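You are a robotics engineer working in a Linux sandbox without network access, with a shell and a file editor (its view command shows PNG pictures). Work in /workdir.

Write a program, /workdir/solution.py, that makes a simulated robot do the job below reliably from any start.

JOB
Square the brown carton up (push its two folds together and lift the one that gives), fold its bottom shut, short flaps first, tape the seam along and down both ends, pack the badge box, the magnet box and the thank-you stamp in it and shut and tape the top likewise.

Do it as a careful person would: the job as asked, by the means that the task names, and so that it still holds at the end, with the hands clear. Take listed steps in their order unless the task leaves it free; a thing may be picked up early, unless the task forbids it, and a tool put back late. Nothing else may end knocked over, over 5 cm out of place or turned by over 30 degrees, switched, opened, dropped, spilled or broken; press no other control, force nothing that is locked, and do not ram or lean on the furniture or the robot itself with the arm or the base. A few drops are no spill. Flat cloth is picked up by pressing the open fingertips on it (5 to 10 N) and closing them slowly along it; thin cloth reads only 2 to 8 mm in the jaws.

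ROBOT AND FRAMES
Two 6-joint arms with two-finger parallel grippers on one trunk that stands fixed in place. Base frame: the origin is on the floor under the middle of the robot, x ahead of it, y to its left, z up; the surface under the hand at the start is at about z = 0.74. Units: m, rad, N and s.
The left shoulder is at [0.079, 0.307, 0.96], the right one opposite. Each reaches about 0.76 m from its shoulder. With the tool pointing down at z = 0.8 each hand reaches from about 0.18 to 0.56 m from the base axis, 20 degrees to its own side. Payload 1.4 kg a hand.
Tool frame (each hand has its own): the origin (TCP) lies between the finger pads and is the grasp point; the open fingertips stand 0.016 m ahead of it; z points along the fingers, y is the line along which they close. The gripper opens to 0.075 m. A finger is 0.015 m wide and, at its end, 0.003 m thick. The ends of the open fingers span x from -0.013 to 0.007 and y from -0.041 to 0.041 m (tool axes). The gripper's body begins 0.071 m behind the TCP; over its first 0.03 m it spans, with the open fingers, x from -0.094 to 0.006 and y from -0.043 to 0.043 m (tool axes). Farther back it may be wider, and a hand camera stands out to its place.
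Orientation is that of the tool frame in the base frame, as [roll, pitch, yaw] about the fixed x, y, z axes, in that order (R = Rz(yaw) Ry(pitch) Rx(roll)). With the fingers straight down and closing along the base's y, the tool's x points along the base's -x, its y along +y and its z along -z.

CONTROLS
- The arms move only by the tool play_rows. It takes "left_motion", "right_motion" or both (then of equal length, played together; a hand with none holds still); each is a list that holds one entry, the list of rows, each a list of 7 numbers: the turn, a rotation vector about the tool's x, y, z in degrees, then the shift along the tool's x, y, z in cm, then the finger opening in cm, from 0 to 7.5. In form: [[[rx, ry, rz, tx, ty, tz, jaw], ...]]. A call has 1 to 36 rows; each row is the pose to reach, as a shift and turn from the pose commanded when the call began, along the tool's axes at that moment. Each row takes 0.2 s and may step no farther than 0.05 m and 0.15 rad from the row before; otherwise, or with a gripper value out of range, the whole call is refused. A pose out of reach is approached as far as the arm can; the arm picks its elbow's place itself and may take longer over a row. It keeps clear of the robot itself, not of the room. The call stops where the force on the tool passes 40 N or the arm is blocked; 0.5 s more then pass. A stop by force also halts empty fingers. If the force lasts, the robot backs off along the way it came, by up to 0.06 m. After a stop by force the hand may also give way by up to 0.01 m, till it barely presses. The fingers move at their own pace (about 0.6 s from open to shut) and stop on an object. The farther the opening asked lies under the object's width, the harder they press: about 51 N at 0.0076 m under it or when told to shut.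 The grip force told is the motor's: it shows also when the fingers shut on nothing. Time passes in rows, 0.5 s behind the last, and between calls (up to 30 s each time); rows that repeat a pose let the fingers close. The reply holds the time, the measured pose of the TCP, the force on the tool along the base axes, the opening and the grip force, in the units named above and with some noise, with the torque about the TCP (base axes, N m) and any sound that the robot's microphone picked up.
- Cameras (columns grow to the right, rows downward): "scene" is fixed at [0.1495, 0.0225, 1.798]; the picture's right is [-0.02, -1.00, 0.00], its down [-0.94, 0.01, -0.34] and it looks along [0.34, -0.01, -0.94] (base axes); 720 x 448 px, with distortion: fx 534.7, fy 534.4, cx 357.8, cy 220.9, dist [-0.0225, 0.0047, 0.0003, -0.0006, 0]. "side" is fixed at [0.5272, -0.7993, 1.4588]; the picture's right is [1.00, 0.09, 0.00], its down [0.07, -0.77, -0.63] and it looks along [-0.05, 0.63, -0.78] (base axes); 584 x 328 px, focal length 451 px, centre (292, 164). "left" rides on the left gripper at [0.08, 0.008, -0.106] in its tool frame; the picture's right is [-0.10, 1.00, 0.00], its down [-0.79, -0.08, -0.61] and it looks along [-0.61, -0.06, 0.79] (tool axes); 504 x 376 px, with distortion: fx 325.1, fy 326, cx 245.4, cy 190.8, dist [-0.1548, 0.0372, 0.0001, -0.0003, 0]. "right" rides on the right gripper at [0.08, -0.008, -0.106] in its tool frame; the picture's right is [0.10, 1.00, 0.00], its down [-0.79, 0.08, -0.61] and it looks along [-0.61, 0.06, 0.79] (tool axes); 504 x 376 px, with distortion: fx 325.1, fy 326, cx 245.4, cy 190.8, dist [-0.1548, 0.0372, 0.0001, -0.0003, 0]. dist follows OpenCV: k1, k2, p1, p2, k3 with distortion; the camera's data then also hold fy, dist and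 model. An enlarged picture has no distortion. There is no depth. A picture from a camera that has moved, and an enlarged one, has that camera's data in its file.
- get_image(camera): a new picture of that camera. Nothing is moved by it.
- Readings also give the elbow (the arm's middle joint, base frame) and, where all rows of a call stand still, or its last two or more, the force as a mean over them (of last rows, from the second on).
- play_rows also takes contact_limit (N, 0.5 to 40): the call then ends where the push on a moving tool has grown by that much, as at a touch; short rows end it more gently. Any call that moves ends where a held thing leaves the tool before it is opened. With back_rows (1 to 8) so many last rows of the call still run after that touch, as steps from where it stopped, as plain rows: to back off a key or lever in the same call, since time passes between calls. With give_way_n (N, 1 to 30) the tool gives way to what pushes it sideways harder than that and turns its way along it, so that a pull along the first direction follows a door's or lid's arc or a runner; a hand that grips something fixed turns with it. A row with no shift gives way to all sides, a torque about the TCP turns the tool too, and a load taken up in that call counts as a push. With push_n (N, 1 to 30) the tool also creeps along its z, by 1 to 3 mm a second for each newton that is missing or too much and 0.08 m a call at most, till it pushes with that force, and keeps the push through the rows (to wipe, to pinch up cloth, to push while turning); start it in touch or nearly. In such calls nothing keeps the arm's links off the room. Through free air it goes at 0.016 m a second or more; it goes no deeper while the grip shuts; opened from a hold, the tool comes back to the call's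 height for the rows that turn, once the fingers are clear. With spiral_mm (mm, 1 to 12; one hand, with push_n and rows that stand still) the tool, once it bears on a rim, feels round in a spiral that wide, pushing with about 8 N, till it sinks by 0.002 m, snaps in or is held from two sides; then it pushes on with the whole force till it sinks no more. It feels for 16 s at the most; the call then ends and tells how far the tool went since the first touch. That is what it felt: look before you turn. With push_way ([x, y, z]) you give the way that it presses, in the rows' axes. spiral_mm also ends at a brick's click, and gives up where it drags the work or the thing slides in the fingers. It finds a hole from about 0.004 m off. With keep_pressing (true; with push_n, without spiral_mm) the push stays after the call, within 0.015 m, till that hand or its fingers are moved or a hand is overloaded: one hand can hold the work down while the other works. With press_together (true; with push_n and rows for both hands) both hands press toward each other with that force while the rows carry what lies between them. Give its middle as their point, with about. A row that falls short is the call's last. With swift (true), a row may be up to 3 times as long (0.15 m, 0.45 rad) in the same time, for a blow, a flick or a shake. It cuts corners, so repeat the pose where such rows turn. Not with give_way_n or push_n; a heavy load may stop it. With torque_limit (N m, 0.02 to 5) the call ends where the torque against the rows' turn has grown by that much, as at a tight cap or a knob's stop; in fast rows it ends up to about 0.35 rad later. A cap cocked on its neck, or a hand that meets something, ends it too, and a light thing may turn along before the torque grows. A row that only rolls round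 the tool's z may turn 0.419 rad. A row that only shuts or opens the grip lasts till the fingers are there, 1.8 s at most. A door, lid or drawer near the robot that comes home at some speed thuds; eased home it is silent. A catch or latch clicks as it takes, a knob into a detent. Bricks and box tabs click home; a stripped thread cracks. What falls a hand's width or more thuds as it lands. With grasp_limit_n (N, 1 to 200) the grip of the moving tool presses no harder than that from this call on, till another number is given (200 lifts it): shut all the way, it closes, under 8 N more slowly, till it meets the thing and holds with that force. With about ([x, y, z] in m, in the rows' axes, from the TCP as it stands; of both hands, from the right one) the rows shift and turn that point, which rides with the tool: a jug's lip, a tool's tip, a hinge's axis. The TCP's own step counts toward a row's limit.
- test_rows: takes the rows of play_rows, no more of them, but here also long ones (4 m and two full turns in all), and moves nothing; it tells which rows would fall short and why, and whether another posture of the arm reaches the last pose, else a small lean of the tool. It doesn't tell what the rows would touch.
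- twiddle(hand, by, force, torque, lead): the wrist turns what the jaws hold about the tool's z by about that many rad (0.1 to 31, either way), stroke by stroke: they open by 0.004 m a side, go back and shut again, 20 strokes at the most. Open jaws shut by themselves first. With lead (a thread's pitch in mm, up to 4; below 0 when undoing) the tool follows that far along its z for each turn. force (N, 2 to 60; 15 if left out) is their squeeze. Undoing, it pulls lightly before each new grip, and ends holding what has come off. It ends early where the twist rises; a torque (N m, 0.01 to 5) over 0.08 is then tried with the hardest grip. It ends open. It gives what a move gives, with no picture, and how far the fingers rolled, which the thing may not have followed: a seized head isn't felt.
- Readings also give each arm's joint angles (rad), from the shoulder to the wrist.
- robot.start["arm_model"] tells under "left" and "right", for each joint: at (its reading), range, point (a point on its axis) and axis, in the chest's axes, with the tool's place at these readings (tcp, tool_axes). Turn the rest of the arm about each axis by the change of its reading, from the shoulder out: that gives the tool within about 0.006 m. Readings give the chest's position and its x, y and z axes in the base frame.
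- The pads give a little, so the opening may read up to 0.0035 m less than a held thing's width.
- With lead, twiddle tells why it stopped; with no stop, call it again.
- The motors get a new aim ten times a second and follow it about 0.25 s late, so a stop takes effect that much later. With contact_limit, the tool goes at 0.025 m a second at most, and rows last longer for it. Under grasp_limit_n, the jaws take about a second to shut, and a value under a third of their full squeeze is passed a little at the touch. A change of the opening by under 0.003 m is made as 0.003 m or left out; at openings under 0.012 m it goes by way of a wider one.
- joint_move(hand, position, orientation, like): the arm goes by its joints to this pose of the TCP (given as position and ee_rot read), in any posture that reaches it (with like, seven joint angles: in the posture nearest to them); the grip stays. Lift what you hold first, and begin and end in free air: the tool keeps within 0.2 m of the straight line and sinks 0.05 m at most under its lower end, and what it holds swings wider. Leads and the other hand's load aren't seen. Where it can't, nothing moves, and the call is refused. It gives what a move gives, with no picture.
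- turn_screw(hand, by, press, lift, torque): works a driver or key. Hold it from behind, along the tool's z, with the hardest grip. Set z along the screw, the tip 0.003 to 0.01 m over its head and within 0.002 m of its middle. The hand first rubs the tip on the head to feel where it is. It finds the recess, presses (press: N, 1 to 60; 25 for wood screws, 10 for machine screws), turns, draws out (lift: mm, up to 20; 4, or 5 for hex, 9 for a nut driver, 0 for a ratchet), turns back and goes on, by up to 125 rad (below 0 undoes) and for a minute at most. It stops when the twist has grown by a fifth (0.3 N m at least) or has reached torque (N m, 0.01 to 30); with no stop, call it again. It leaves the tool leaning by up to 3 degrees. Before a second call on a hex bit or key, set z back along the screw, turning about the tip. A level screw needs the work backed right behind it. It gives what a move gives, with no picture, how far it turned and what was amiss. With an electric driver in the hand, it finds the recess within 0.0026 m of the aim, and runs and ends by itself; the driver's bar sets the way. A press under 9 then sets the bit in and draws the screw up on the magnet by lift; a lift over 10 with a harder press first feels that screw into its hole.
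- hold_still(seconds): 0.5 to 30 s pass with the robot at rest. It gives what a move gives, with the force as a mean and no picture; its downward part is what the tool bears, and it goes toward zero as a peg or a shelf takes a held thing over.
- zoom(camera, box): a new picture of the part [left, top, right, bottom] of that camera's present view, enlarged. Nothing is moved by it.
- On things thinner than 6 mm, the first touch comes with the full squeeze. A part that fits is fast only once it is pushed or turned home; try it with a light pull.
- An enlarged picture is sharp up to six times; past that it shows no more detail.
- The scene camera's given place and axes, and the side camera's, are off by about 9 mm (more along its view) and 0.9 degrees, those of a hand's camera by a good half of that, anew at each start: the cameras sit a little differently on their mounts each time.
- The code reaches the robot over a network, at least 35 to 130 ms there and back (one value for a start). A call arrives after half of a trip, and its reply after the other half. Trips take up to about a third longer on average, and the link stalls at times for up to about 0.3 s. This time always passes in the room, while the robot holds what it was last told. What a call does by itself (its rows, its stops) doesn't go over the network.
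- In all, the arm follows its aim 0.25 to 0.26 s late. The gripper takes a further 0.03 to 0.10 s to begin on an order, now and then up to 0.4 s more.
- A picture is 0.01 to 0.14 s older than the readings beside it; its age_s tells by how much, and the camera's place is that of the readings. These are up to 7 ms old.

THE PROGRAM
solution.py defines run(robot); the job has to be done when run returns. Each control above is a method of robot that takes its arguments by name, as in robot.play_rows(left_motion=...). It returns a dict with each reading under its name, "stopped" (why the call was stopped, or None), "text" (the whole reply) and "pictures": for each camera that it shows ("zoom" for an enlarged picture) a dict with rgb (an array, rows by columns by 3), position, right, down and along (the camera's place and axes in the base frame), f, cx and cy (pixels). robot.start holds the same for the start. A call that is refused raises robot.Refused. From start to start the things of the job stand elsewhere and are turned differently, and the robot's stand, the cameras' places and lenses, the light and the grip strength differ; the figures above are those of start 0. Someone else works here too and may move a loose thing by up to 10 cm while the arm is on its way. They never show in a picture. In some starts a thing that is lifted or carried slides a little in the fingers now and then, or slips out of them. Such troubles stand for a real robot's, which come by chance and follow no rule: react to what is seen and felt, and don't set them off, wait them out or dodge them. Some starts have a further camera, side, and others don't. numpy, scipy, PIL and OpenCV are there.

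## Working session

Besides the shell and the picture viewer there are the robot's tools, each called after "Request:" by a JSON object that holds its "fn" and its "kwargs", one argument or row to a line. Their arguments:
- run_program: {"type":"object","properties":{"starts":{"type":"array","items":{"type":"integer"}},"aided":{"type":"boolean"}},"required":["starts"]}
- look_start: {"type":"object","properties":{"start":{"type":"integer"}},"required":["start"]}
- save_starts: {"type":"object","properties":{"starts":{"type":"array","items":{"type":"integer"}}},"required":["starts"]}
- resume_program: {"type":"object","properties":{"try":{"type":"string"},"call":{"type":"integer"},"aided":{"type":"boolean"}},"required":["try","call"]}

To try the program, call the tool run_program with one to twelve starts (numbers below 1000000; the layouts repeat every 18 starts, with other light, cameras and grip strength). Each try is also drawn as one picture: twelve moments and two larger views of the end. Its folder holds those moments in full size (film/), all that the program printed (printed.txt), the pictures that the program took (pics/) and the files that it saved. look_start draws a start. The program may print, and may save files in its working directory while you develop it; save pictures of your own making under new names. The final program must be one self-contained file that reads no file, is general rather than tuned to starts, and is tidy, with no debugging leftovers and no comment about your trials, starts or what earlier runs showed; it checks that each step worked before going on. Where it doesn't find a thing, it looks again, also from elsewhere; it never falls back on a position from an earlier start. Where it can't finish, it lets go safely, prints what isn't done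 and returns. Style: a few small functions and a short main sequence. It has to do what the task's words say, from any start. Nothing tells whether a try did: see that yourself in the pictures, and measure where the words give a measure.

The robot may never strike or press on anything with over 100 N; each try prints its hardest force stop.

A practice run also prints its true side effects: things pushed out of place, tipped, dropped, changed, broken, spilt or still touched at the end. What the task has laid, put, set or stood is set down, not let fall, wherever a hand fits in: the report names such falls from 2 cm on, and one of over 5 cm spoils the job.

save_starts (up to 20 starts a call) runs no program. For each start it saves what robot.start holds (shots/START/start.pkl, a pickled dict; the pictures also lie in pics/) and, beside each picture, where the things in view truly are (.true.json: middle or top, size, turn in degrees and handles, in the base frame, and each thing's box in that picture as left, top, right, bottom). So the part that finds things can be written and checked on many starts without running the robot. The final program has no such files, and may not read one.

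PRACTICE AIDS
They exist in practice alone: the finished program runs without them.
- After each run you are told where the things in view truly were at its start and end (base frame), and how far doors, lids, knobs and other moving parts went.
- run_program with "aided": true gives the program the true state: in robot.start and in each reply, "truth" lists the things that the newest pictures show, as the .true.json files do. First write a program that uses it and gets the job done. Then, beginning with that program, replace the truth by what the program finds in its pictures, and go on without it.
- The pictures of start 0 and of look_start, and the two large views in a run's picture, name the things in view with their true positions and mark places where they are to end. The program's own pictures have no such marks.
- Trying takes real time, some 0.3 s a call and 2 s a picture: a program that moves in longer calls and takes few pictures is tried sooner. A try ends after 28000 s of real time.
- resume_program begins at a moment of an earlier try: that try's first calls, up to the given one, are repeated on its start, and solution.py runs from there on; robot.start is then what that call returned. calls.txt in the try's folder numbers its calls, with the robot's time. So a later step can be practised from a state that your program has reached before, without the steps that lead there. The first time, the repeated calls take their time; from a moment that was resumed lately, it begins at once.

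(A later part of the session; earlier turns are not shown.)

```bash
cd /workdir; cat src/2_see.py src/3_look.py
```

```text
# ---- seeing

CORNERS = np.array([[i, j, k] for i in (-1, 1) for j in (-1, 1) for k in (-1, 1)]) / 2
EDGES = np.array([(a, a | b) for a in range(8) for b in (1, 2, 4) if not a & b])
SCENE_DOUBT = np.r_[[0.01] * 3, [0.012] * 3]


def ramp(value, low, high):
    return np.clip((value - low) / (high - low), 0, 1).astype(np.float32)


class View:
    """A picture without distortion, its camera's pose, and its colours relative to the table's."""

    def __init__(self, picture, table=None):
        self.K = np.array([[picture['f'], 0, picture['cx']], [0, picture.get('fy', picture['f']), picture['cy']],
                           [0, 0, 1]])
        rgb = np.ascontiguousarray(picture['rgb'])
        if picture.get('dist') is not None:
            rgb = cv2.undistort(rgb, self.K, np.array(picture['dist'], float))
        u, _, v = np.linalg.svd(np.column_stack([picture['right'], picture['down'], picture['along']]))
        self.p, self.R = self.given = np.array(picture['position'], float), u @ v
        self.arm = None
        image = cv2.GaussianBlur(rgb.astype(np.float32), (0, 0), 0.8) + 4
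        self.light = image.mean(2)
        warm = np.log(image[..., 0] / image[..., 2])
        green = np.log(image[..., 1] / np.sqrt(image[..., 0] * image[..., 2]))
        if table is None:
            plain = (self.light > 50) & (np.abs(green) < 0.1) & (warm > -0.6)
            plain &= warm < np.percentile(warm[plain], 3) + 0.09
            table = np.median(warm[plain]), np.median(green[plain])
        self.table, self.warm, self.green = table, warm - table[0], green - table[1]

    def mask(self, colour):
        """How well each pixel fits a colour, from 0 to 1."""
        warm, green = self.warm, self.green
        if colour == 'table':
            return ramp(warm, 0.15, 0.09) * ramp(warm, -0.25, -0.15) * ramp(np.abs(green), 0.11, 0.08)
        if colour == 'brown':
            return ramp(warm, 0.42, 0.56) * ramp(np.abs(green), 0.25, 0.18)
        if colour == 'pink':
            return ramp(green, -0.1, -0.18)
        if colour == 'teal':
            return ramp(green, 0.09, 0.16) * ramp(warm, 0.15, 0)
        return np.maximum(self.mask('brown'), self.mask('teal'))

    def ride_on(self, arm):
        p, R = arm.chain(arm.read)[:2]
        self.arm, self.q, self.wrench = arm, arm.read, arm.aim.wrench
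        self.mount = R.T @ (self.given[0] - p), R.T @ self.given[1]
        self.p, self.R = self.placed(arm.error)

    def placed(self, error):
        """The camera's true pose if the scene camera, or the arm it rides on, has this error."""
        if self.arm is None:
            return self.given[0] + error[:3], turn(error[3:]) @ self.given[1]
        p, R = self.arm.actual(self.q, self.wrench, error)
        return p + R @ (self.mount[0] + error[18:21]), R @ turn(error[21:]) @ self.mount[1]

    def project(self, points, pose=None):
        p, R = pose or (self.p, self.R)
        ahead = (points - p) @ R
        return ahead[..., :2] / np.maximum(ahead[..., 2:], 0.01) * self.K[[0, 1], [0, 1]] + self.K[:2, 2]


def sample(image, pixels):
    pixels = pixels.astype(np.float32)
    return cv2.remap(image, pixels[..., 0], pixels[..., 1], cv2.INTER_LINEAR, borderValue=0)


def cuboid(centre, R, size):
    return centre + (CORNERS * size) @ R.T


def paint(shape, corners):
    """A mask of the boxes whose corners lie at these pixels."""
    mask = np.zeros(shape, np.uint8)
    for box in corners:
        cv2.fillConvexPoly(mask, cv2.convexHull(np.clip(box * 16, -2e6, 2e6).astype(np.int32)), 1, shift=4)
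    return mask


def search(view, shape, colour, near, span, yaws, cell=0.003):
    """Slides the outline of shape(x, y, yaw) over a top view; returns the best score (2 at most) and its x, y, yaw."""
    boxes = shape(near[0], near[1], 0)
    level = (boxes[..., 2].max() + TABLE) / 2
    half = int((np.linalg.norm(boxes[..., :2] - near[:2], axis=2).max() + boxes[..., 2].max() - TABLE) / cell) + 6
    steps = np.arange(-half - int(span / cell), half + int(span / cell) + 1) * cell
    grid = np.dstack([*np.meshgrid(near[0] + steps, near[1] + steps), np.full((len(steps),) * 2, level)])
    pixels = view.project(grid)
    table = sample(view.mask('table'), pixels)
    thing = cv2.morphologyEx(sample(view.mask(colour), pixels), cv2.MORPH_CLOSE, np.ones((13, 13))) * (1 - table)
    best = -np.inf, None
    for yaw in yaws:
        rays = shape(near[0], near[1], yaw) - view.p
        flat = view.p[:2] + rays[..., :2] * (level - view.p[2]) / rays[..., 2:]
        inside = paint((2 * half + 1,) * 2, (flat - near[:2]) / cell + half)
        ring = cv2.dilate(inside, np.ones((9, 9), np.uint8)) - inside
        template = (inside / inside.sum() - ring / ring.sum()).astype(np.float32)
        _, score, _, at = cv2.minMaxLoc(cv2.matchTemplate(thing - table, template, cv2.TM_CCORR))
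        if score > best[0]:
            best = score, np.r_[near[:2] + steps[np.array(at) + half], yaw]
    return best


def outline(view, boxes, pose, gap):
    """Points on the boxes' outline in the picture: which they are, their pixels and their outward normals."""
    corners = view.project(boxes, pose)
    height, width = view.warm.shape
    covered = paint((2 * height, 2 * width), 2 * corners + 0.5)
    counts = np.ceil(np.linalg.norm(boxes[:, EDGES[:, 0]] - boxes[:, EDGES[:, 1]], axis=2) / gap - 0.6).astype(int).ravel()
    edge = np.repeat(np.arange(counts.size), counts)
    share = (np.arange(edge.size) - np.repeat(np.cumsum(counts) - counts, counts) + 0.5) / counts[edge]
    box, (start, end) = edge // 12, EDGES[edge % 12].T
    pixels = view.project(on_edges(boxes, box, start, end, share), pose)
    normals = (corners[box, end] - corners[box, start])[:, ::-1] * [1, -1]
    normals /= np.linalg.norm(normals, axis=1)[:, None] + 1e-9
    normals *= np.sign(((pixels - corners[box].mean(1)) * normals).sum(1))[:, None]
    keep = np.einsum('nkc,nc->nk', corners[box] - pixels[:, None], normals).max(1) < 0.05
    keep &= (pixels > 3).all(1) & (pixels < [width - 4, height - 4]).all(1)
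    for distance in (1, 4):
        beyond = np.round(2 * (pixels + distance * normals) + 0.5).astype(int)
        keep &= covered[np.clip(beyond[:, 1], 0, 2 * height - 1), np.clip(beyond[:, 0], 0, 2 * width - 1)] == 0
    return [part[keep] for part in (box, start, end, share)], pixels[keep], normals[keep]


def on_edges(boxes, box, start, end, share):
    return boxes[box, start] + share[:, None] * (boxes[box, end] - boxes[box, start])


def find_edges(thing, table, pixels, normals, reach):
    """Where the thing gives way to bare table, along each normal; and whether it does."""
    steps = np.arange(-int(reach) - 5, int(reach) + 6.0)
    inner, outer = (sample(mask, pixels[:, None] + steps[:, None] * normals[:, None]) for mask in (thing, table))
    inner, outer = (np.lib.stride_tricks.sliding_window_view(line, 11, 1) for line in (inner, outer))
    score = np.minimum(inner[..., :4].mean(2), outer[..., 7:].mean(2))
    best, each = np.argmax(score - 0.15 * np.abs(steps[5:-5]) / reach, 1), np.arange(len(pixels))
    offsets = steps[5:-5][best] + (inner - outer)[each, best].sum(1) / 2
    return pixels + offsets[:, None] * normals, score[each, best] > 0.5


Fit = namedtuple('Fit', 'x doubt seen matched')


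def fit(views, shape, colour, guess, doubt, reaches=(0.02, 0.012, 0.006, 0.004, 0.003), poses=None, gap=0.007):
    """Fits the boxes shape(*x) to the outline in the views; with poses(x), all of x but three moves the cameras."""
    guess, doubt, count = np.array(guess, float), np.array(doubt, float), 3 if poses else len(guess)
    poses = poses or (lambda x: [(view.p, view.R) for view in views])
    masks, x = [(view.mask(colour), view.mask('table')) for view in views], guess
    for reach in reaches:
        boxes, edges, total = shape(*x[:count]), [], 0
        for view, mask, pose in zip(views, masks, poses(x)):
            scale = norm(boxes.mean((0, 1)) - pose[0]) / view.K[0, 0]
            which, pixels, normals = outline(view, boxes, pose, gap)
            found, good = find_edges(*mask, pixels, normals, max(3, reach / scale)) if len(pixels) else (pixels, [])
            edges.append(([part[good] for part in which], found[good], scale * normals[good]))
            total += len(pixels)

        def misses(x):
            boxes = shape(*x[:count])
            return np.concatenate([((view.project(on_edges(boxes, *which), pose) - found) * normals).sum(1)
                                   for view, pose, (which, found, normals) in zip(views, poses(x), edges)])

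        miss, change = misses(x), np.zeros(len(x))
        slopes = np.column_stack([(misses(x + 1e-3 * step) - miss) / 1e-3 for step in np.diag(doubt)])
        for spread in np.geomspace(reach, reach / 4, 5):
            weights = 1 / (1 + ((miss + slopes @ change) / spread) ** 2) ** 2 / max(reach / 3, 0.002) ** 2
            certainty = slopes.T @ (weights[:, None] * slopes) + np.eye(len(x))
            change = np.linalg.solve(certainty, -slopes.T @ (weights * miss) - (x - guess) / doubt)
        x = x + change * doubt
    good = int((np.abs(miss + slopes @ change) < 0.002).sum())
    return Fit(x, doubt * np.sqrt(np.diag(np.linalg.inv(certainty))), good / max(total, 1), good / max(len(miss), 1))


# ---- the shapes of the things

LENGTH, WIDTH, FLAP, CARD = 0.22, 0.15, 0.075, 0.0035
LONG_WALL, SHORT_WALL = 0.101, 0.094
STRAIGHT = (0, 0, 0, 0)
FLAT = 2 * DEG
Item = namedtuple('Item', 'name colour size')
MAGNET = Item('magnet box', 'teal', (0.085, 0.045, 0.035))
BADGE = Item('badge box', 'pink', (0.075, 0.05, 0.03))
STAMP = Item('thank-you stamp', 'brown', (0.06, 0.04, 0.025))
ITEMS = MAGNET, BADGE, STAMP


def carton(centre, R, corner=90 * DEG, lower=STRAIGHT, upper=STRAIGHT):
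    """Walls and flaps as boxes. R's columns run along, across and up it; flaps go by walls +x, -x, +y, -y."""
    across, boxes = heading(corner), []
    walls = ((LENGTH / 2 * X, across, cross(across, Z), WIDTH, SHORT_WALL),
             (-LENGTH / 2 * X, across, cross(Z, across), WIDTH, SHORT_WALL),
             (WIDTH / 2 * across, X, Y, LENGTH, LONG_WALL), (-WIDTH / 2 * across, X, -Y, LENGTH, LONG_WALL))
    for (middle, along, out, width, height), *folds in zip(walls, lower, upper):
        middle = middle + CARD / 2 * out
        boxes.append(cuboid(middle, np.column_stack([along, out, Z]), (width, CARD, height)))
        for end, fold in zip((-Z, Z), folds):
            flap = end * np.cos(fold) - out * np.sin(fold)
            boxes.append(cuboid(middle + end * height / 2 + 0.038 * flap,
                                np.column_stack([along, cross(flap, along), flap]), (width - 0.007, CARD, FLAP)))
    return centre + np.array(boxes) @ R.T


def lying_carton(x, y, yaw, corner=FLAT):
    """The carton on its long wall; yaw points from its bottom to its top."""
    up = heading(yaw)
    centre = np.array([x, y, TABLE + CARD + WIDTH / 2 * np.sin(corner)])
    return carton(centre, np.column_stack([cross(up, Z), Z, up]), corner)


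def item_shape(item):
    return lambda x, y, yaw: cuboid([x, y, TABLE + item.size[2] / 2], turn(yaw * Z), item.size)[None]


# ---- finding things, and finding out how the arms and cameras are off

CAMERA = np.array([0.08, 0, -0.106])
GAZE = frame([-0.42, 0, 0.91], Y)
MIDDLE = np.array([0.4, -0.1, TABLE])


def gaze(target, eye, roll):
    """The aim that has the hand's camera at eye and target in its picture, above the fingers."""
    towards = unit(target - eye)
    R = turn(roll * DEG * towards) @ frame(towards, cross(Z, towards + 0.3 * X)) @ GAZE.T
    return Aim(eye - R @ CAMERA, R)


def survey_aims(arm, target, count=9):
    """Safe poses that show target, as different from each other as the joints allow."""
    random, aims, joints = np.random.default_rng(0), [], []
    for _ in range(1500):
        eye = np.array([random.uniform(0.15, 0.45), arm.side * random.uniform(-0.15, 0.35), random.uniform(0.95, 1.15)])
        aim = gaze(target, eye, random.uniform(-150, 150))
        hand = aim.p + np.vstack([HAND_OUTLINE, TIP]) @ aim.R.T
        if hand[:, 0].max() < 0.5 and hand[:, 2].min() > 0.87 and (arm.side * hand[:, 1]).min() > -0.17 \
                and aim.p[0] > 0.22 and norm((aim.p - arm.shoulder)[:2]) > 0.2 and arm.ease([aim]) > 0.1:
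            aims.append(aim)
            joints.append(arm.motors(aim)[0] * [1, 1, 1, 1, 2, 1])
    joints = np.array(joints)
    distances = np.array([norm(aim.p - target) for aim in aims])
    chosen = [int(np.argmin(distances))]
    while len(chosen) < count:
        apart = np.linalg.norm(joints[:, None] - joints[chosen], axis=2).min(1)
        chosen.append(int(np.argmax(apart / distances)))
    return [aims[i] for i in sorted(chosen, key=lambda i: joints[i][5])]


def spot(view, shape, colour, near, span, yaws, least=1.15, seen=0.3):
    """The x, y and yaw of a thing within span of near, or None if the view does not show it."""
    score, place = search(view, shape, colour, near, span, yaws)
    if score < least:
        return None
    found = fit([view], shape, colour, place, [0.01, 0.01, 0.15], (0.012, 0.008, 0.005, 0.003), gap=0.005)
    return found.x if found.seen > seen else None


def views_around(rig, arm):
    """The scene camera's view, and then views from a hand's camera over its side of the table."""
    rig.rest()
    yield rig.overview()
    for x, y in ((0.4, 0.4), (0.35, 0.1), (0.6, 0.2), (0.45, 0.6), (0.22, 0.1), (0.55, -0.1)):
        target = np.array([x, arm.side * y, TABLE])
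        eye = np.array([0.25, arm.side * (0.12 + 0.6 * y), 1.18])
        rig.travel({arm: arm.easiest([gaze(target, eye, roll)] for roll in (0, 30, -30))[0]}, hold=1)
        yield rig.look(arm)


def find(rig, arm, name, spotter):
    """Looks for a thing, from one place after the other."""
    for view in views_around(rig, arm):
        place = spotter(view)
        if place is not None:
            return place
    raise Trouble(f'the {name} is nowhere to be seen')


def slot_darkness(view, x, y, yaw):
    """How dark the slots between the upper flaps are, if the flat carton lies this way round."""
    along, across = np.meshgrid(np.r_[-0.115:-0.06:0.005, 0.06:0.115:0.005], np.arange(-0.012, 0.012, 0.001))
    up = heading(yaw)
    points = [x, y, TABLE + 0.01] + along[..., None] * up + (0.035 + across[..., None]) * cross(Z, up)
    light = sample(view.light, view.project(points)) + 1
    return np.median(1 - light.min(0) / np.median(light, 0))


def spot_flat(view):
    place = spot(view, lying_carton, 'brown', MIDDLE, 0.35, np.arange(-90, 90, 5) * DEG, least=1.0)
    if place is None:
        return None
    yaw = max((place[2], wrap(place[2] + np.pi)), key=lambda yaw: slot_darkness(view, *place[:2], yaw))
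    return np.r_[place[:2], yaw]


def find_flat(rig):
    """The flat carton's x, y and yaw, and an enlarged view of it."""
    place = find(rig, rig.right, 'carton', spot_flat)
    rig.rest()
    view = rig.overview(on_table(place), 0.55)
    return fit([view], lying_carton, 'brown', place, [0.02, 0.02, 0.1]).x, view


def on_table(place, height=0.0):
    return np.array([place[0], place[1], TABLE + height])


def survey(rig, arm, target):
    views = []
    for aim in survey_aims(arm, target):
        try:
            rig.swing(arm, aim)
        except rig.robot.Refused:
            continue
        rig.go(arm, aim, hold=0)
        views.append(rig.look(arm))
    rig.swing(arm, arm.home)
    return views


def calibrate(rig):
    """Looks at the flat carton from many sides and works out how the arms and cameras differ from their readings."""
    for arm in rig.arms:
        rig.swing(arm, arm.home)
    place, view = find_flat(rig)
    views = [view] + survey(rig, rig.left, on_table(place)) + survey(rig, rig.right, on_table(place))
    later = fit([rig.overview(on_table(place), 0.55)], lying_carton, 'brown', place, [0.02, 0.02, 0.1])
    check(later.seen > 0.4 and norm((later.x - place) * [1, 1, 0.2]) < 0.002, 'the carton moved while it was measured')

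    def errors(x):
        return dict(zip((None, rig.left, rig.right), np.split(x[3:], [6, 6 + len(ARM_DOUBT)])))

    found = fit(views, lying_carton, 'brown', np.r_[place, np.zeros(6 + 2 * len(ARM_DOUBT))],
                np.r_[0.03, 0.03, 0.1, SCENE_DOUBT, ARM_DOUBT, ARM_DOUBT],
                (0.05, 0.04, 0.03, 0.02, 0.012, 0.006, 0.004, 0.003),
                lambda x: [view.placed(errors(x)[view.arm]) for view in views])
    note('cal', found, views=views, poses=[view.placed(errors(found.x)[view.arm]) for view in views])  #dev
    check(found.matched > 0.6 and found.seen > 0.3, 'the cameras do not agree on where the carton is')
    rig.scene_error, rig.left.error, rig.right.error = errors(found.x).values()
    rig.places['carton'] = found.x[:3]
    for arm in rig.arms:
        rig.swing(arm, arm.home)
```

```bash
cd /workdir; cat src/4_items.py src/5_square.py src/9_main.py; cat mk.py; cat dev/wrap.py
```

```text
# ---- the three things to pack

OPEN = 0.075
GENTLE = 15
ASIDE = 0.3


def spot_item(view, item, near=np.array([0.45, 0.15]), span=0.35):
    return spot(view, item_shape(item), item.colour, near, span, np.arange(-90, 90, 10) * DEG,
                seen=0.55 if span < 0.2 else 0.3)


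def find_item(rig, item):
    return find(rig, rig.left, item.name, lambda view: spot_item(view, item))


def grasps(place, ways):
    """For each lean, sideways lean and twist in ways: a pose to look from, and the grasp of an item."""
    for forward, sideways, twist in ways:
        for yaw in sorted((place[2], place[2] + np.pi), key=lambda yaw: -np.cos(yaw)):
            along = heading(yaw + twist * DEG)
            R = turn(sideways * DEG * along) @ frame(lean(along, forward), cross(Z, along))
            p = on_table(place, 0.023 + 0.0004 * abs(sideways))
            yield [Aim(p - R @ [-0.025, 0, 0.1], R, OPEN), Aim(p, R)]


def plan_grasp(rig, item, place, upright):
    """The arm and its aims for taking an item: squarely with the left hand if it can, else in any way that holds."""
    ways = [(forward, 0, 0) for forward in ((0,) if upright else (0, 10, 20, 30, -10))]
    plan = rig.left.easiest(grasps(place, ways), 0.1, 0.04, above=0.04)
    if plan:
        return rig.left, plan
    twists = (0, 20, -20, 90) if item.size[0] < 0.065 else (0, 20, -20)
    ways = sorted(((forward, sideways, twist) for forward in range(0, 60, 10) for sideways in (0, 15, -15)
                   for twist in twists), key=lambda way: way[0] + 2 * abs(way[1]) + 2 * abs(wrap(way[2], 90)))
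    for least in (0.05, -0.02):
        for arm in rig.arms:
            plan = arm.easiest(grasps(place, ways), 0.1, least, above=0.005)
            if plan:
                return arm, plan
    raise Trouble(f'the {item.name} is out of reach')


def take(rig, item, upright=False):
    """Takes an item, looking at it from close by first; returns the arm that holds it and where it lies."""
    place = rig.places.pop(item.name, None)
    for _ in range(5):
        place = find_item(rig, item) if place is None else place
        arm, (above, _) = plan_grasp(rig, item, place, upright)
        rig.travel({**{other: other.home for other in rig.arms}, arm: above}, hold=1)
        place = spot_item(rig.look(arm), item, place, 0.13)
        note('item', item.name, place)  #dev
        if place is None:
            continue
        arm, (above, grasp) = plan_grasp(rig, item, place, upright)
        if norm(above.p - arm.aim.p) < 0.04:
            rig.go(arm, grasp._replace(p=grasp.p + 0.04 * Z, jaw=OPEN), grasp, step=0.02)
            rig.grip([arm], 0, rows=5, grasp_limit_n=GENTLE)
            check(0.018 < arm.gap < 0.07, f'the {item.name} is not in the fingers')
            return arm, place
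    raise Trouble(f'the {item.name} could not be taken')


def let_go(rig, arm, jaw):
    rig.grip([arm], jaw, grasp_limit_n=200)
    rig.shift({arm: 0.08 * Z})


def free_spots(rig):
    """Places with room for an item, those well to the left first."""
    others = [rig.places[item.name][:2] for item in ITEMS if item.name in rig.places]
    x, y, yaw = rig.places['carton']
    spots = [np.array([x, y]) for y in (0.325, 0.37, 0.25, 0.18, 0.11, 0.04, -0.02) for x in np.arange(0.28, 0.53, 0.02)]
    return [spot for spot in spots if all(norm(spot - other) > 0.098 for other in others)
            and (np.abs((spot - [x, y]) @ turn(yaw * Z)[:2, :2]) > [0.185, 0.24]).any()]


def set_aside(rig, item, arm, place):
    """Sets the item in the hand down as far out of the carton's way as the arm can."""
    held, yaw = arm.aim, wrap(place[2], np.pi)
    down, = arm.easiest(([Aim(on_table(spot, held.p[2] - TABLE + 0.002), turn(by * Z) @ held.R)]
                         for spot in free_spots(rig) for by in (-yaw, np.pi - yaw, -yaw / 2)), 0.05, above=0.005)
    rig.go(arm, Aim(held.p + 0.045 * Z, held.R), Aim(down.p + 0.045 * Z, down.R), swing=0.14, hold=0)
    check(arm.gap > 0.018, f'the {item.name} slipped from the fingers')
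    rig.go(arm, down, step=0.012)
    let_go(rig, arm, OPEN)
    rig.places[item.name] = np.r_[down.p[:2], yaw + turn_of(down.R @ held.R.T)[2]]


def clear_table(rig):
    """Makes room for the carton."""
    rig.rest()
    view = rig.overview()
    for item in ITEMS:
        place = spot_item(view, item)
        rig.places[item.name] = find_item(rig, item) if place is None else place
    for item in sorted(ITEMS, key=lambda item: norm(rig.places[item.name][:2] - [0.3, ASIDE])):
        for _ in range(3):
            x, y, _ = rig.places[item.name]
            if y < ASIDE or not 0.27 < x < 0.53:
                set_aside(rig, item, *take(rig, item))


# ---- squaring the carton up

FLAT_PLACE = np.array([0.385, -0.07, 0.0])


def centre_flat(rig):
    """Slides the flat carton between the arms with a fingertip of each, its bottom towards the robot."""
    for _ in range(9):
        place = find_flat(rig)[0]
        note('flat', place)  #dev
        if (np.abs(place - FLAT_PLACE) < [0.012, 0.015, 4 * DEG]).all():
            rig.places['carton'] = place
            return
        swing = np.clip(-place[2], -40 * DEG, 40 * DEG)
        goal = on_table(FLAT_PLACE) - 0.045 * X * (abs(place[2]) > 35 * DEG)

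        def fingers(share, height, force=0):
            middle = on_table(place) + (goal - on_table(place)) * share + height * Z
            across = cross(Z, heading(swing * (share - 0.5)))
            return {arm: touch(middle + 0.105 * arm.side * across, frame(lean(X - arm.side * Y, 20), Y), -force * Z, 0)
                    for arm in rig.arms}

        rig.travel(fingers(0, 0.09))
        rig.move([fingers(0, 0.014), fingers(0, 0.008, 3.5)], step=0.02, rows=2)
        rig.move([fingers(share, 0.008, 3.5) for share in (0.25, 0.5, 0.75, 1)], step=0.015, hold=2)
        rig.move([fingers(1, 0.08)], hold=0)
    raise Trouble('the flat carton could not be brought between the arms')


# ---- the job

def back_off(rig):
    """Lets go, and brings both hands up and aside."""
    for action in (lambda: rig.grip(rig.arms, OPEN, grasp_limit_n=200),
                   lambda: rig.shift({arm: max(0.03, 0.95 - arm.aim.p[2]) * Z for arm in rig.arms}),
                   lambda: rig.swing(rig.left, rig.left.home), lambda: rig.swing(rig.right, rig.right.home)):
        try:
            action()
        except (Trouble, rig.robot.Refused):
            continue


def attempt(rig, step, tries=3):
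    for _ in range(tries):
        try:
            step(rig)
            return True
        except (Trouble, rig.robot.Refused) as trouble:
            print(f'{step.__name__}: {trouble}')
            note('TROUBLE', step.__name__, trouble)  #dev
            back_off(rig)
    return False


STEPS = 'calibrate clear_table centre_flat'.split()
#!/usr/bin/env python3
# mk.py [-r RUN[_startN] STEP] [-s "steps"] [-t tries] [extra files]
import sys,glob,pickle,os,argparse
a=argparse.ArgumentParser(); a.add_argument('-r',nargs=2); a.add_argument('-s'); a.add_argument('-u'); a.add_argument('-t',type=int); a.add_argument('files',nargs='*'); a=a.parse_args()
src=''.join(open(f).read() for f in sorted(glob.glob('src/*.py'))+['dev/wrap.py']+a.files)
if a.s: src+='\nSTEPS=%r\n'%a.s.split()
if a.u: src+='\nSTEPS=STEPS[:STEPS.index(%r)+1]\n'%a.u
if a.t: src+='\nTRIES=%d\n'%a.t
if a.r:
    r,*st=a.r[0].split(':'); d=glob.glob('runs/%03d_start%s'%(int(r),st[0] if st else '*'))[0]; n,b=pickle.load(open(d+'/snaps.pkl','rb'))[a.r[1]]; src+='\nRESUME=%r\n'%b; print(os.path.basename(d),'call',n)
compile(src,'s','exec'); open('solution.py','w').write(src)

import pickle,inspect,traceback,sys
np.set_printoptions(precision=3,suppress=True,linewidth=220)
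_LOG=open('log.txt','w'); D=dict(n=0,T={},gauge=np.zeros(3),gp=np.zeros(3),pics=[],notes=[],t=0); RIG=None
def log(*a): print(*a,file=_LOG,flush=True)
def mm(v): return '['+' '.join(str(int(round(1000*x))) for x in v)+']'
def ii(v): return '['+' '.join(str(int(round(x))) for x in v)+']'
def mine(p): return D['gp']+[*D['gauge'][:2],0]+turn(D['gauge'][2]*Z)@(np.array(p)-D['gp'])
def true_flat(T):
    P=[];Q=[]
    for k,q in(('c',(-0.075,0)),('c back wall',(0.075,0)),('c back top flap',(0.075,0.0888)),('c back bottom flap',(0.075,-0.0888)),('c front top flap',(-0.075,0.0888)),('c front bottom flap',(-0.075,-0.0888))):
        if k in T: P.append(T[k]['centre'][:2]); Q.append((q[1],-q[0]))
    P=np.array(P);Q=np.array(Q); zp=(P-P.mean(0))@[1,1j]; zq=(Q-Q.mean(0))@[1,1j]; yaw=np.angle((zp*zq.conj()).sum())
    return np.array((*(P.mean(0)-turn(yaw*Z)[:2,:2]@Q.mean(0)),yaw))
def true_box(T=None):
    T=T or D['T']; H2=np.array(T['c right wall']['pivot']); H4=np.array(T['c left wall']['pivot']); a=-unit(T['c left wall']['axis']); u=unit(T['c front top flap']['axis']); G=turn(D['gauge'][2]*Z)
    return mine((H2+H4)/2),G@a,G@u
def box_line():
    T=D['T']
    try:
        C,a,u=true_box(); f=lambda e:'/'.join(str(int(round(T[f'c {w} {e} flap']['now']))) if f'c {w} {e} flap' in T else '?' for w in('left','right','front','back'))
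        return f"C{mm(C)} el{np.degrees(np.arcsin(a[2])):.0f} az{wrap(np.arctan2(u[1],u[0]),np.pi)/DEG:.0f} W{T['c left wall']['now']:.0f} B{f('bottom')} T{f('top')}"
    except KeyError: return ''
class Proxy:
    def __init__(s,robot): s.r=robot; s.Refused=robot.Refused; s.start=robot.start; s.see(robot.start)
    def see(s,r):
        D['fresh']={t['name'].replace('brown carton','c').strip():t for t in r.get('truth',[])}; D['T'].update(D['fresh']); D['t']=r.get('time',D['t'])
    def __getattr__(s,name):
        def call(**k):
            D['n']+=1; r=getattr(s.r,name)(**k); s.see(r); D['r']=r
            who=[f.function for f in inspect.stack(0)[1:9] if f.function not in('send','move','go','travel','grip','shift','swing','settle','look','overview','attempt','f','run','<lambda>','<module>')]; D['who']=who[0] if who else ''
            if name in('get_image','zoom'): log(f"#{D['n']} pic {k['camera']} {D['who']}")
            else: D['pending']=name
            return r
        return call
_take=Rig.take_in
def take_in(s,r):
    _take(s,r)
    if D.pop('pending',None) and s.left.aim:
        t=f"#{D['n']} {D['t']:.0f}s {D['who']}"
        for a in s.arms:
            if norm(a.aim.p-a.home.p)>0.01:
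                p,R=a.pose(); t+=f" |{a.name[0]}{mm(a.point())} e{mm(p-a.aim.p)}{norm(turn_of(R.T@a.aim.R))/DEG:.0f}d F{ii(r[a.name+'_ft_force'])} g{a.gap*1000:.0f}"
        log(t,box_line(),*[f'{k}:{v}' for k,v in r.items() if k=='heard' or k=='stopped' and v or 'reach' in k or 'leant' in k])
Rig.take_in=take_in
def _wrap_view(fn):
    def f(s,*a,**k):
        v=fn(s,*a,**k); D['pics'].append(dict(n=D['n'],p=v.p,R=v.R,table=v.table,T=dict(D['T']),fresh=list(D['fresh']),who=D['who'],arms=[x.pose() for x in s.arms],gauge=(D['gauge'],D['gp']))); return v
    return f
Rig.look=_wrap_view(Rig.look); Rig.overview=_wrap_view(Rig.overview)
def note(kind,*a,**k):
    T=D['T']
    try:
        if not T: log('  '+kind,*[x for x in a if not isinstance(x,Fit)])
        elif kind=='cal':
            F=a[0]; log('  cal seen %.2f matched %.2f'%(F.seen,F.matched),'z',np.round(F.x[9:]/np.r_[ARM_DOUBT,ARM_DOUBT],1).tolist().__repr__().replace(', ',' '))
            tf=true_flat(T); D['gauge']=F.x[:3]-tf; D['gp']=np.r_[tf[:2],0]; log('  gauge',np.round(D['gauge']*[1000,1000,1/DEG],1))
        elif kind=='item' and a[1] is not None: t=T[a[0]]; log('  item',a[0],mm(a[1][:2]),'err',mm(a[1][:2]-mine(t['centre'])[:2]),round(wrap((a[1][2]-D['gauge'][2])/DEG-t['yaw'],180)))
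        elif kind=='flat': tf=true_flat(T); log('  flat',np.round(a[0]*[1000,1000,1/DEG],1),'err',mm(a[0][:2]-mine([*tf[:2],0])[:2]),round(wrap(a[0][2]-D['gauge'][2]-tf[2])/DEG,1))
        else: log('  '+kind,*a)
    except KeyError: log('  '+kind,*a)
def run(robot):
    global RIG
    P=Proxy(robot); first=0
    if 'RESUME' in globals():
        d,state,name=pickle.loads(RESUME); D.update(d); D['pics']=[]; rig=Rig.__new__(Rig); rig.robot=P; rig.left,rig.right=rig.arms=Arm('left',1),Arm('right',-1)
        for a,st in zip(rig.arms,state.pop('arms')): a.__dict__.update(st); a.aim=Aim(*a.aim)
        v=View.__new__(View); v.__dict__.update(state.pop('scene')); v.warm=np.zeros(v.warm); rig.scene=v; rig.__dict__.update(state); first=STEPS.index(name) if name in STEPS else 0
    else: rig=Rig(P)
    RIG=rig; snaps={}
    def snap(name):
        st={k:v for k,v in rig.__dict__.items() if k not in('robot','left','right','arms','scene','heard')}; st['heard']=[]
        st['arms']=[{**{k:v for k,v in a.__dict__.items() if k!='home'},'aim':tuple(a.aim)} for a in rig.arms]
        st['scene']={**{k:getattr(rig.scene,k) for k in('K','p','R','given','table','arm')},'warm':rig.scene.warm.shape}
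        snaps[name]=(D['n'],pickle.dumps(({k:D[k] for k in('n','T','gauge','gp','t')},st,name))); pickle.dump(snaps,open('snaps.pkl','wb')); pickle.dump(D['pics'],open('pics.pkl','wb'))
    try:
        for name in STEPS[first:]:
            snap(name); log(f"== {name} #{D['n']} {D['t']:.0f}s",box_line())
            if not attempt(rig,globals()[name],globals().get('TRIES',3)): log('== FAILED',name); break
        else: snap('end'); log(f"== end #{D['n']} {D['t']:.0f}s",box_line())
    except Exception: log('== CRASH',traceback.format_exc())
    pickle.dump(D['pics'],open('pics.pkl','wb'))
```

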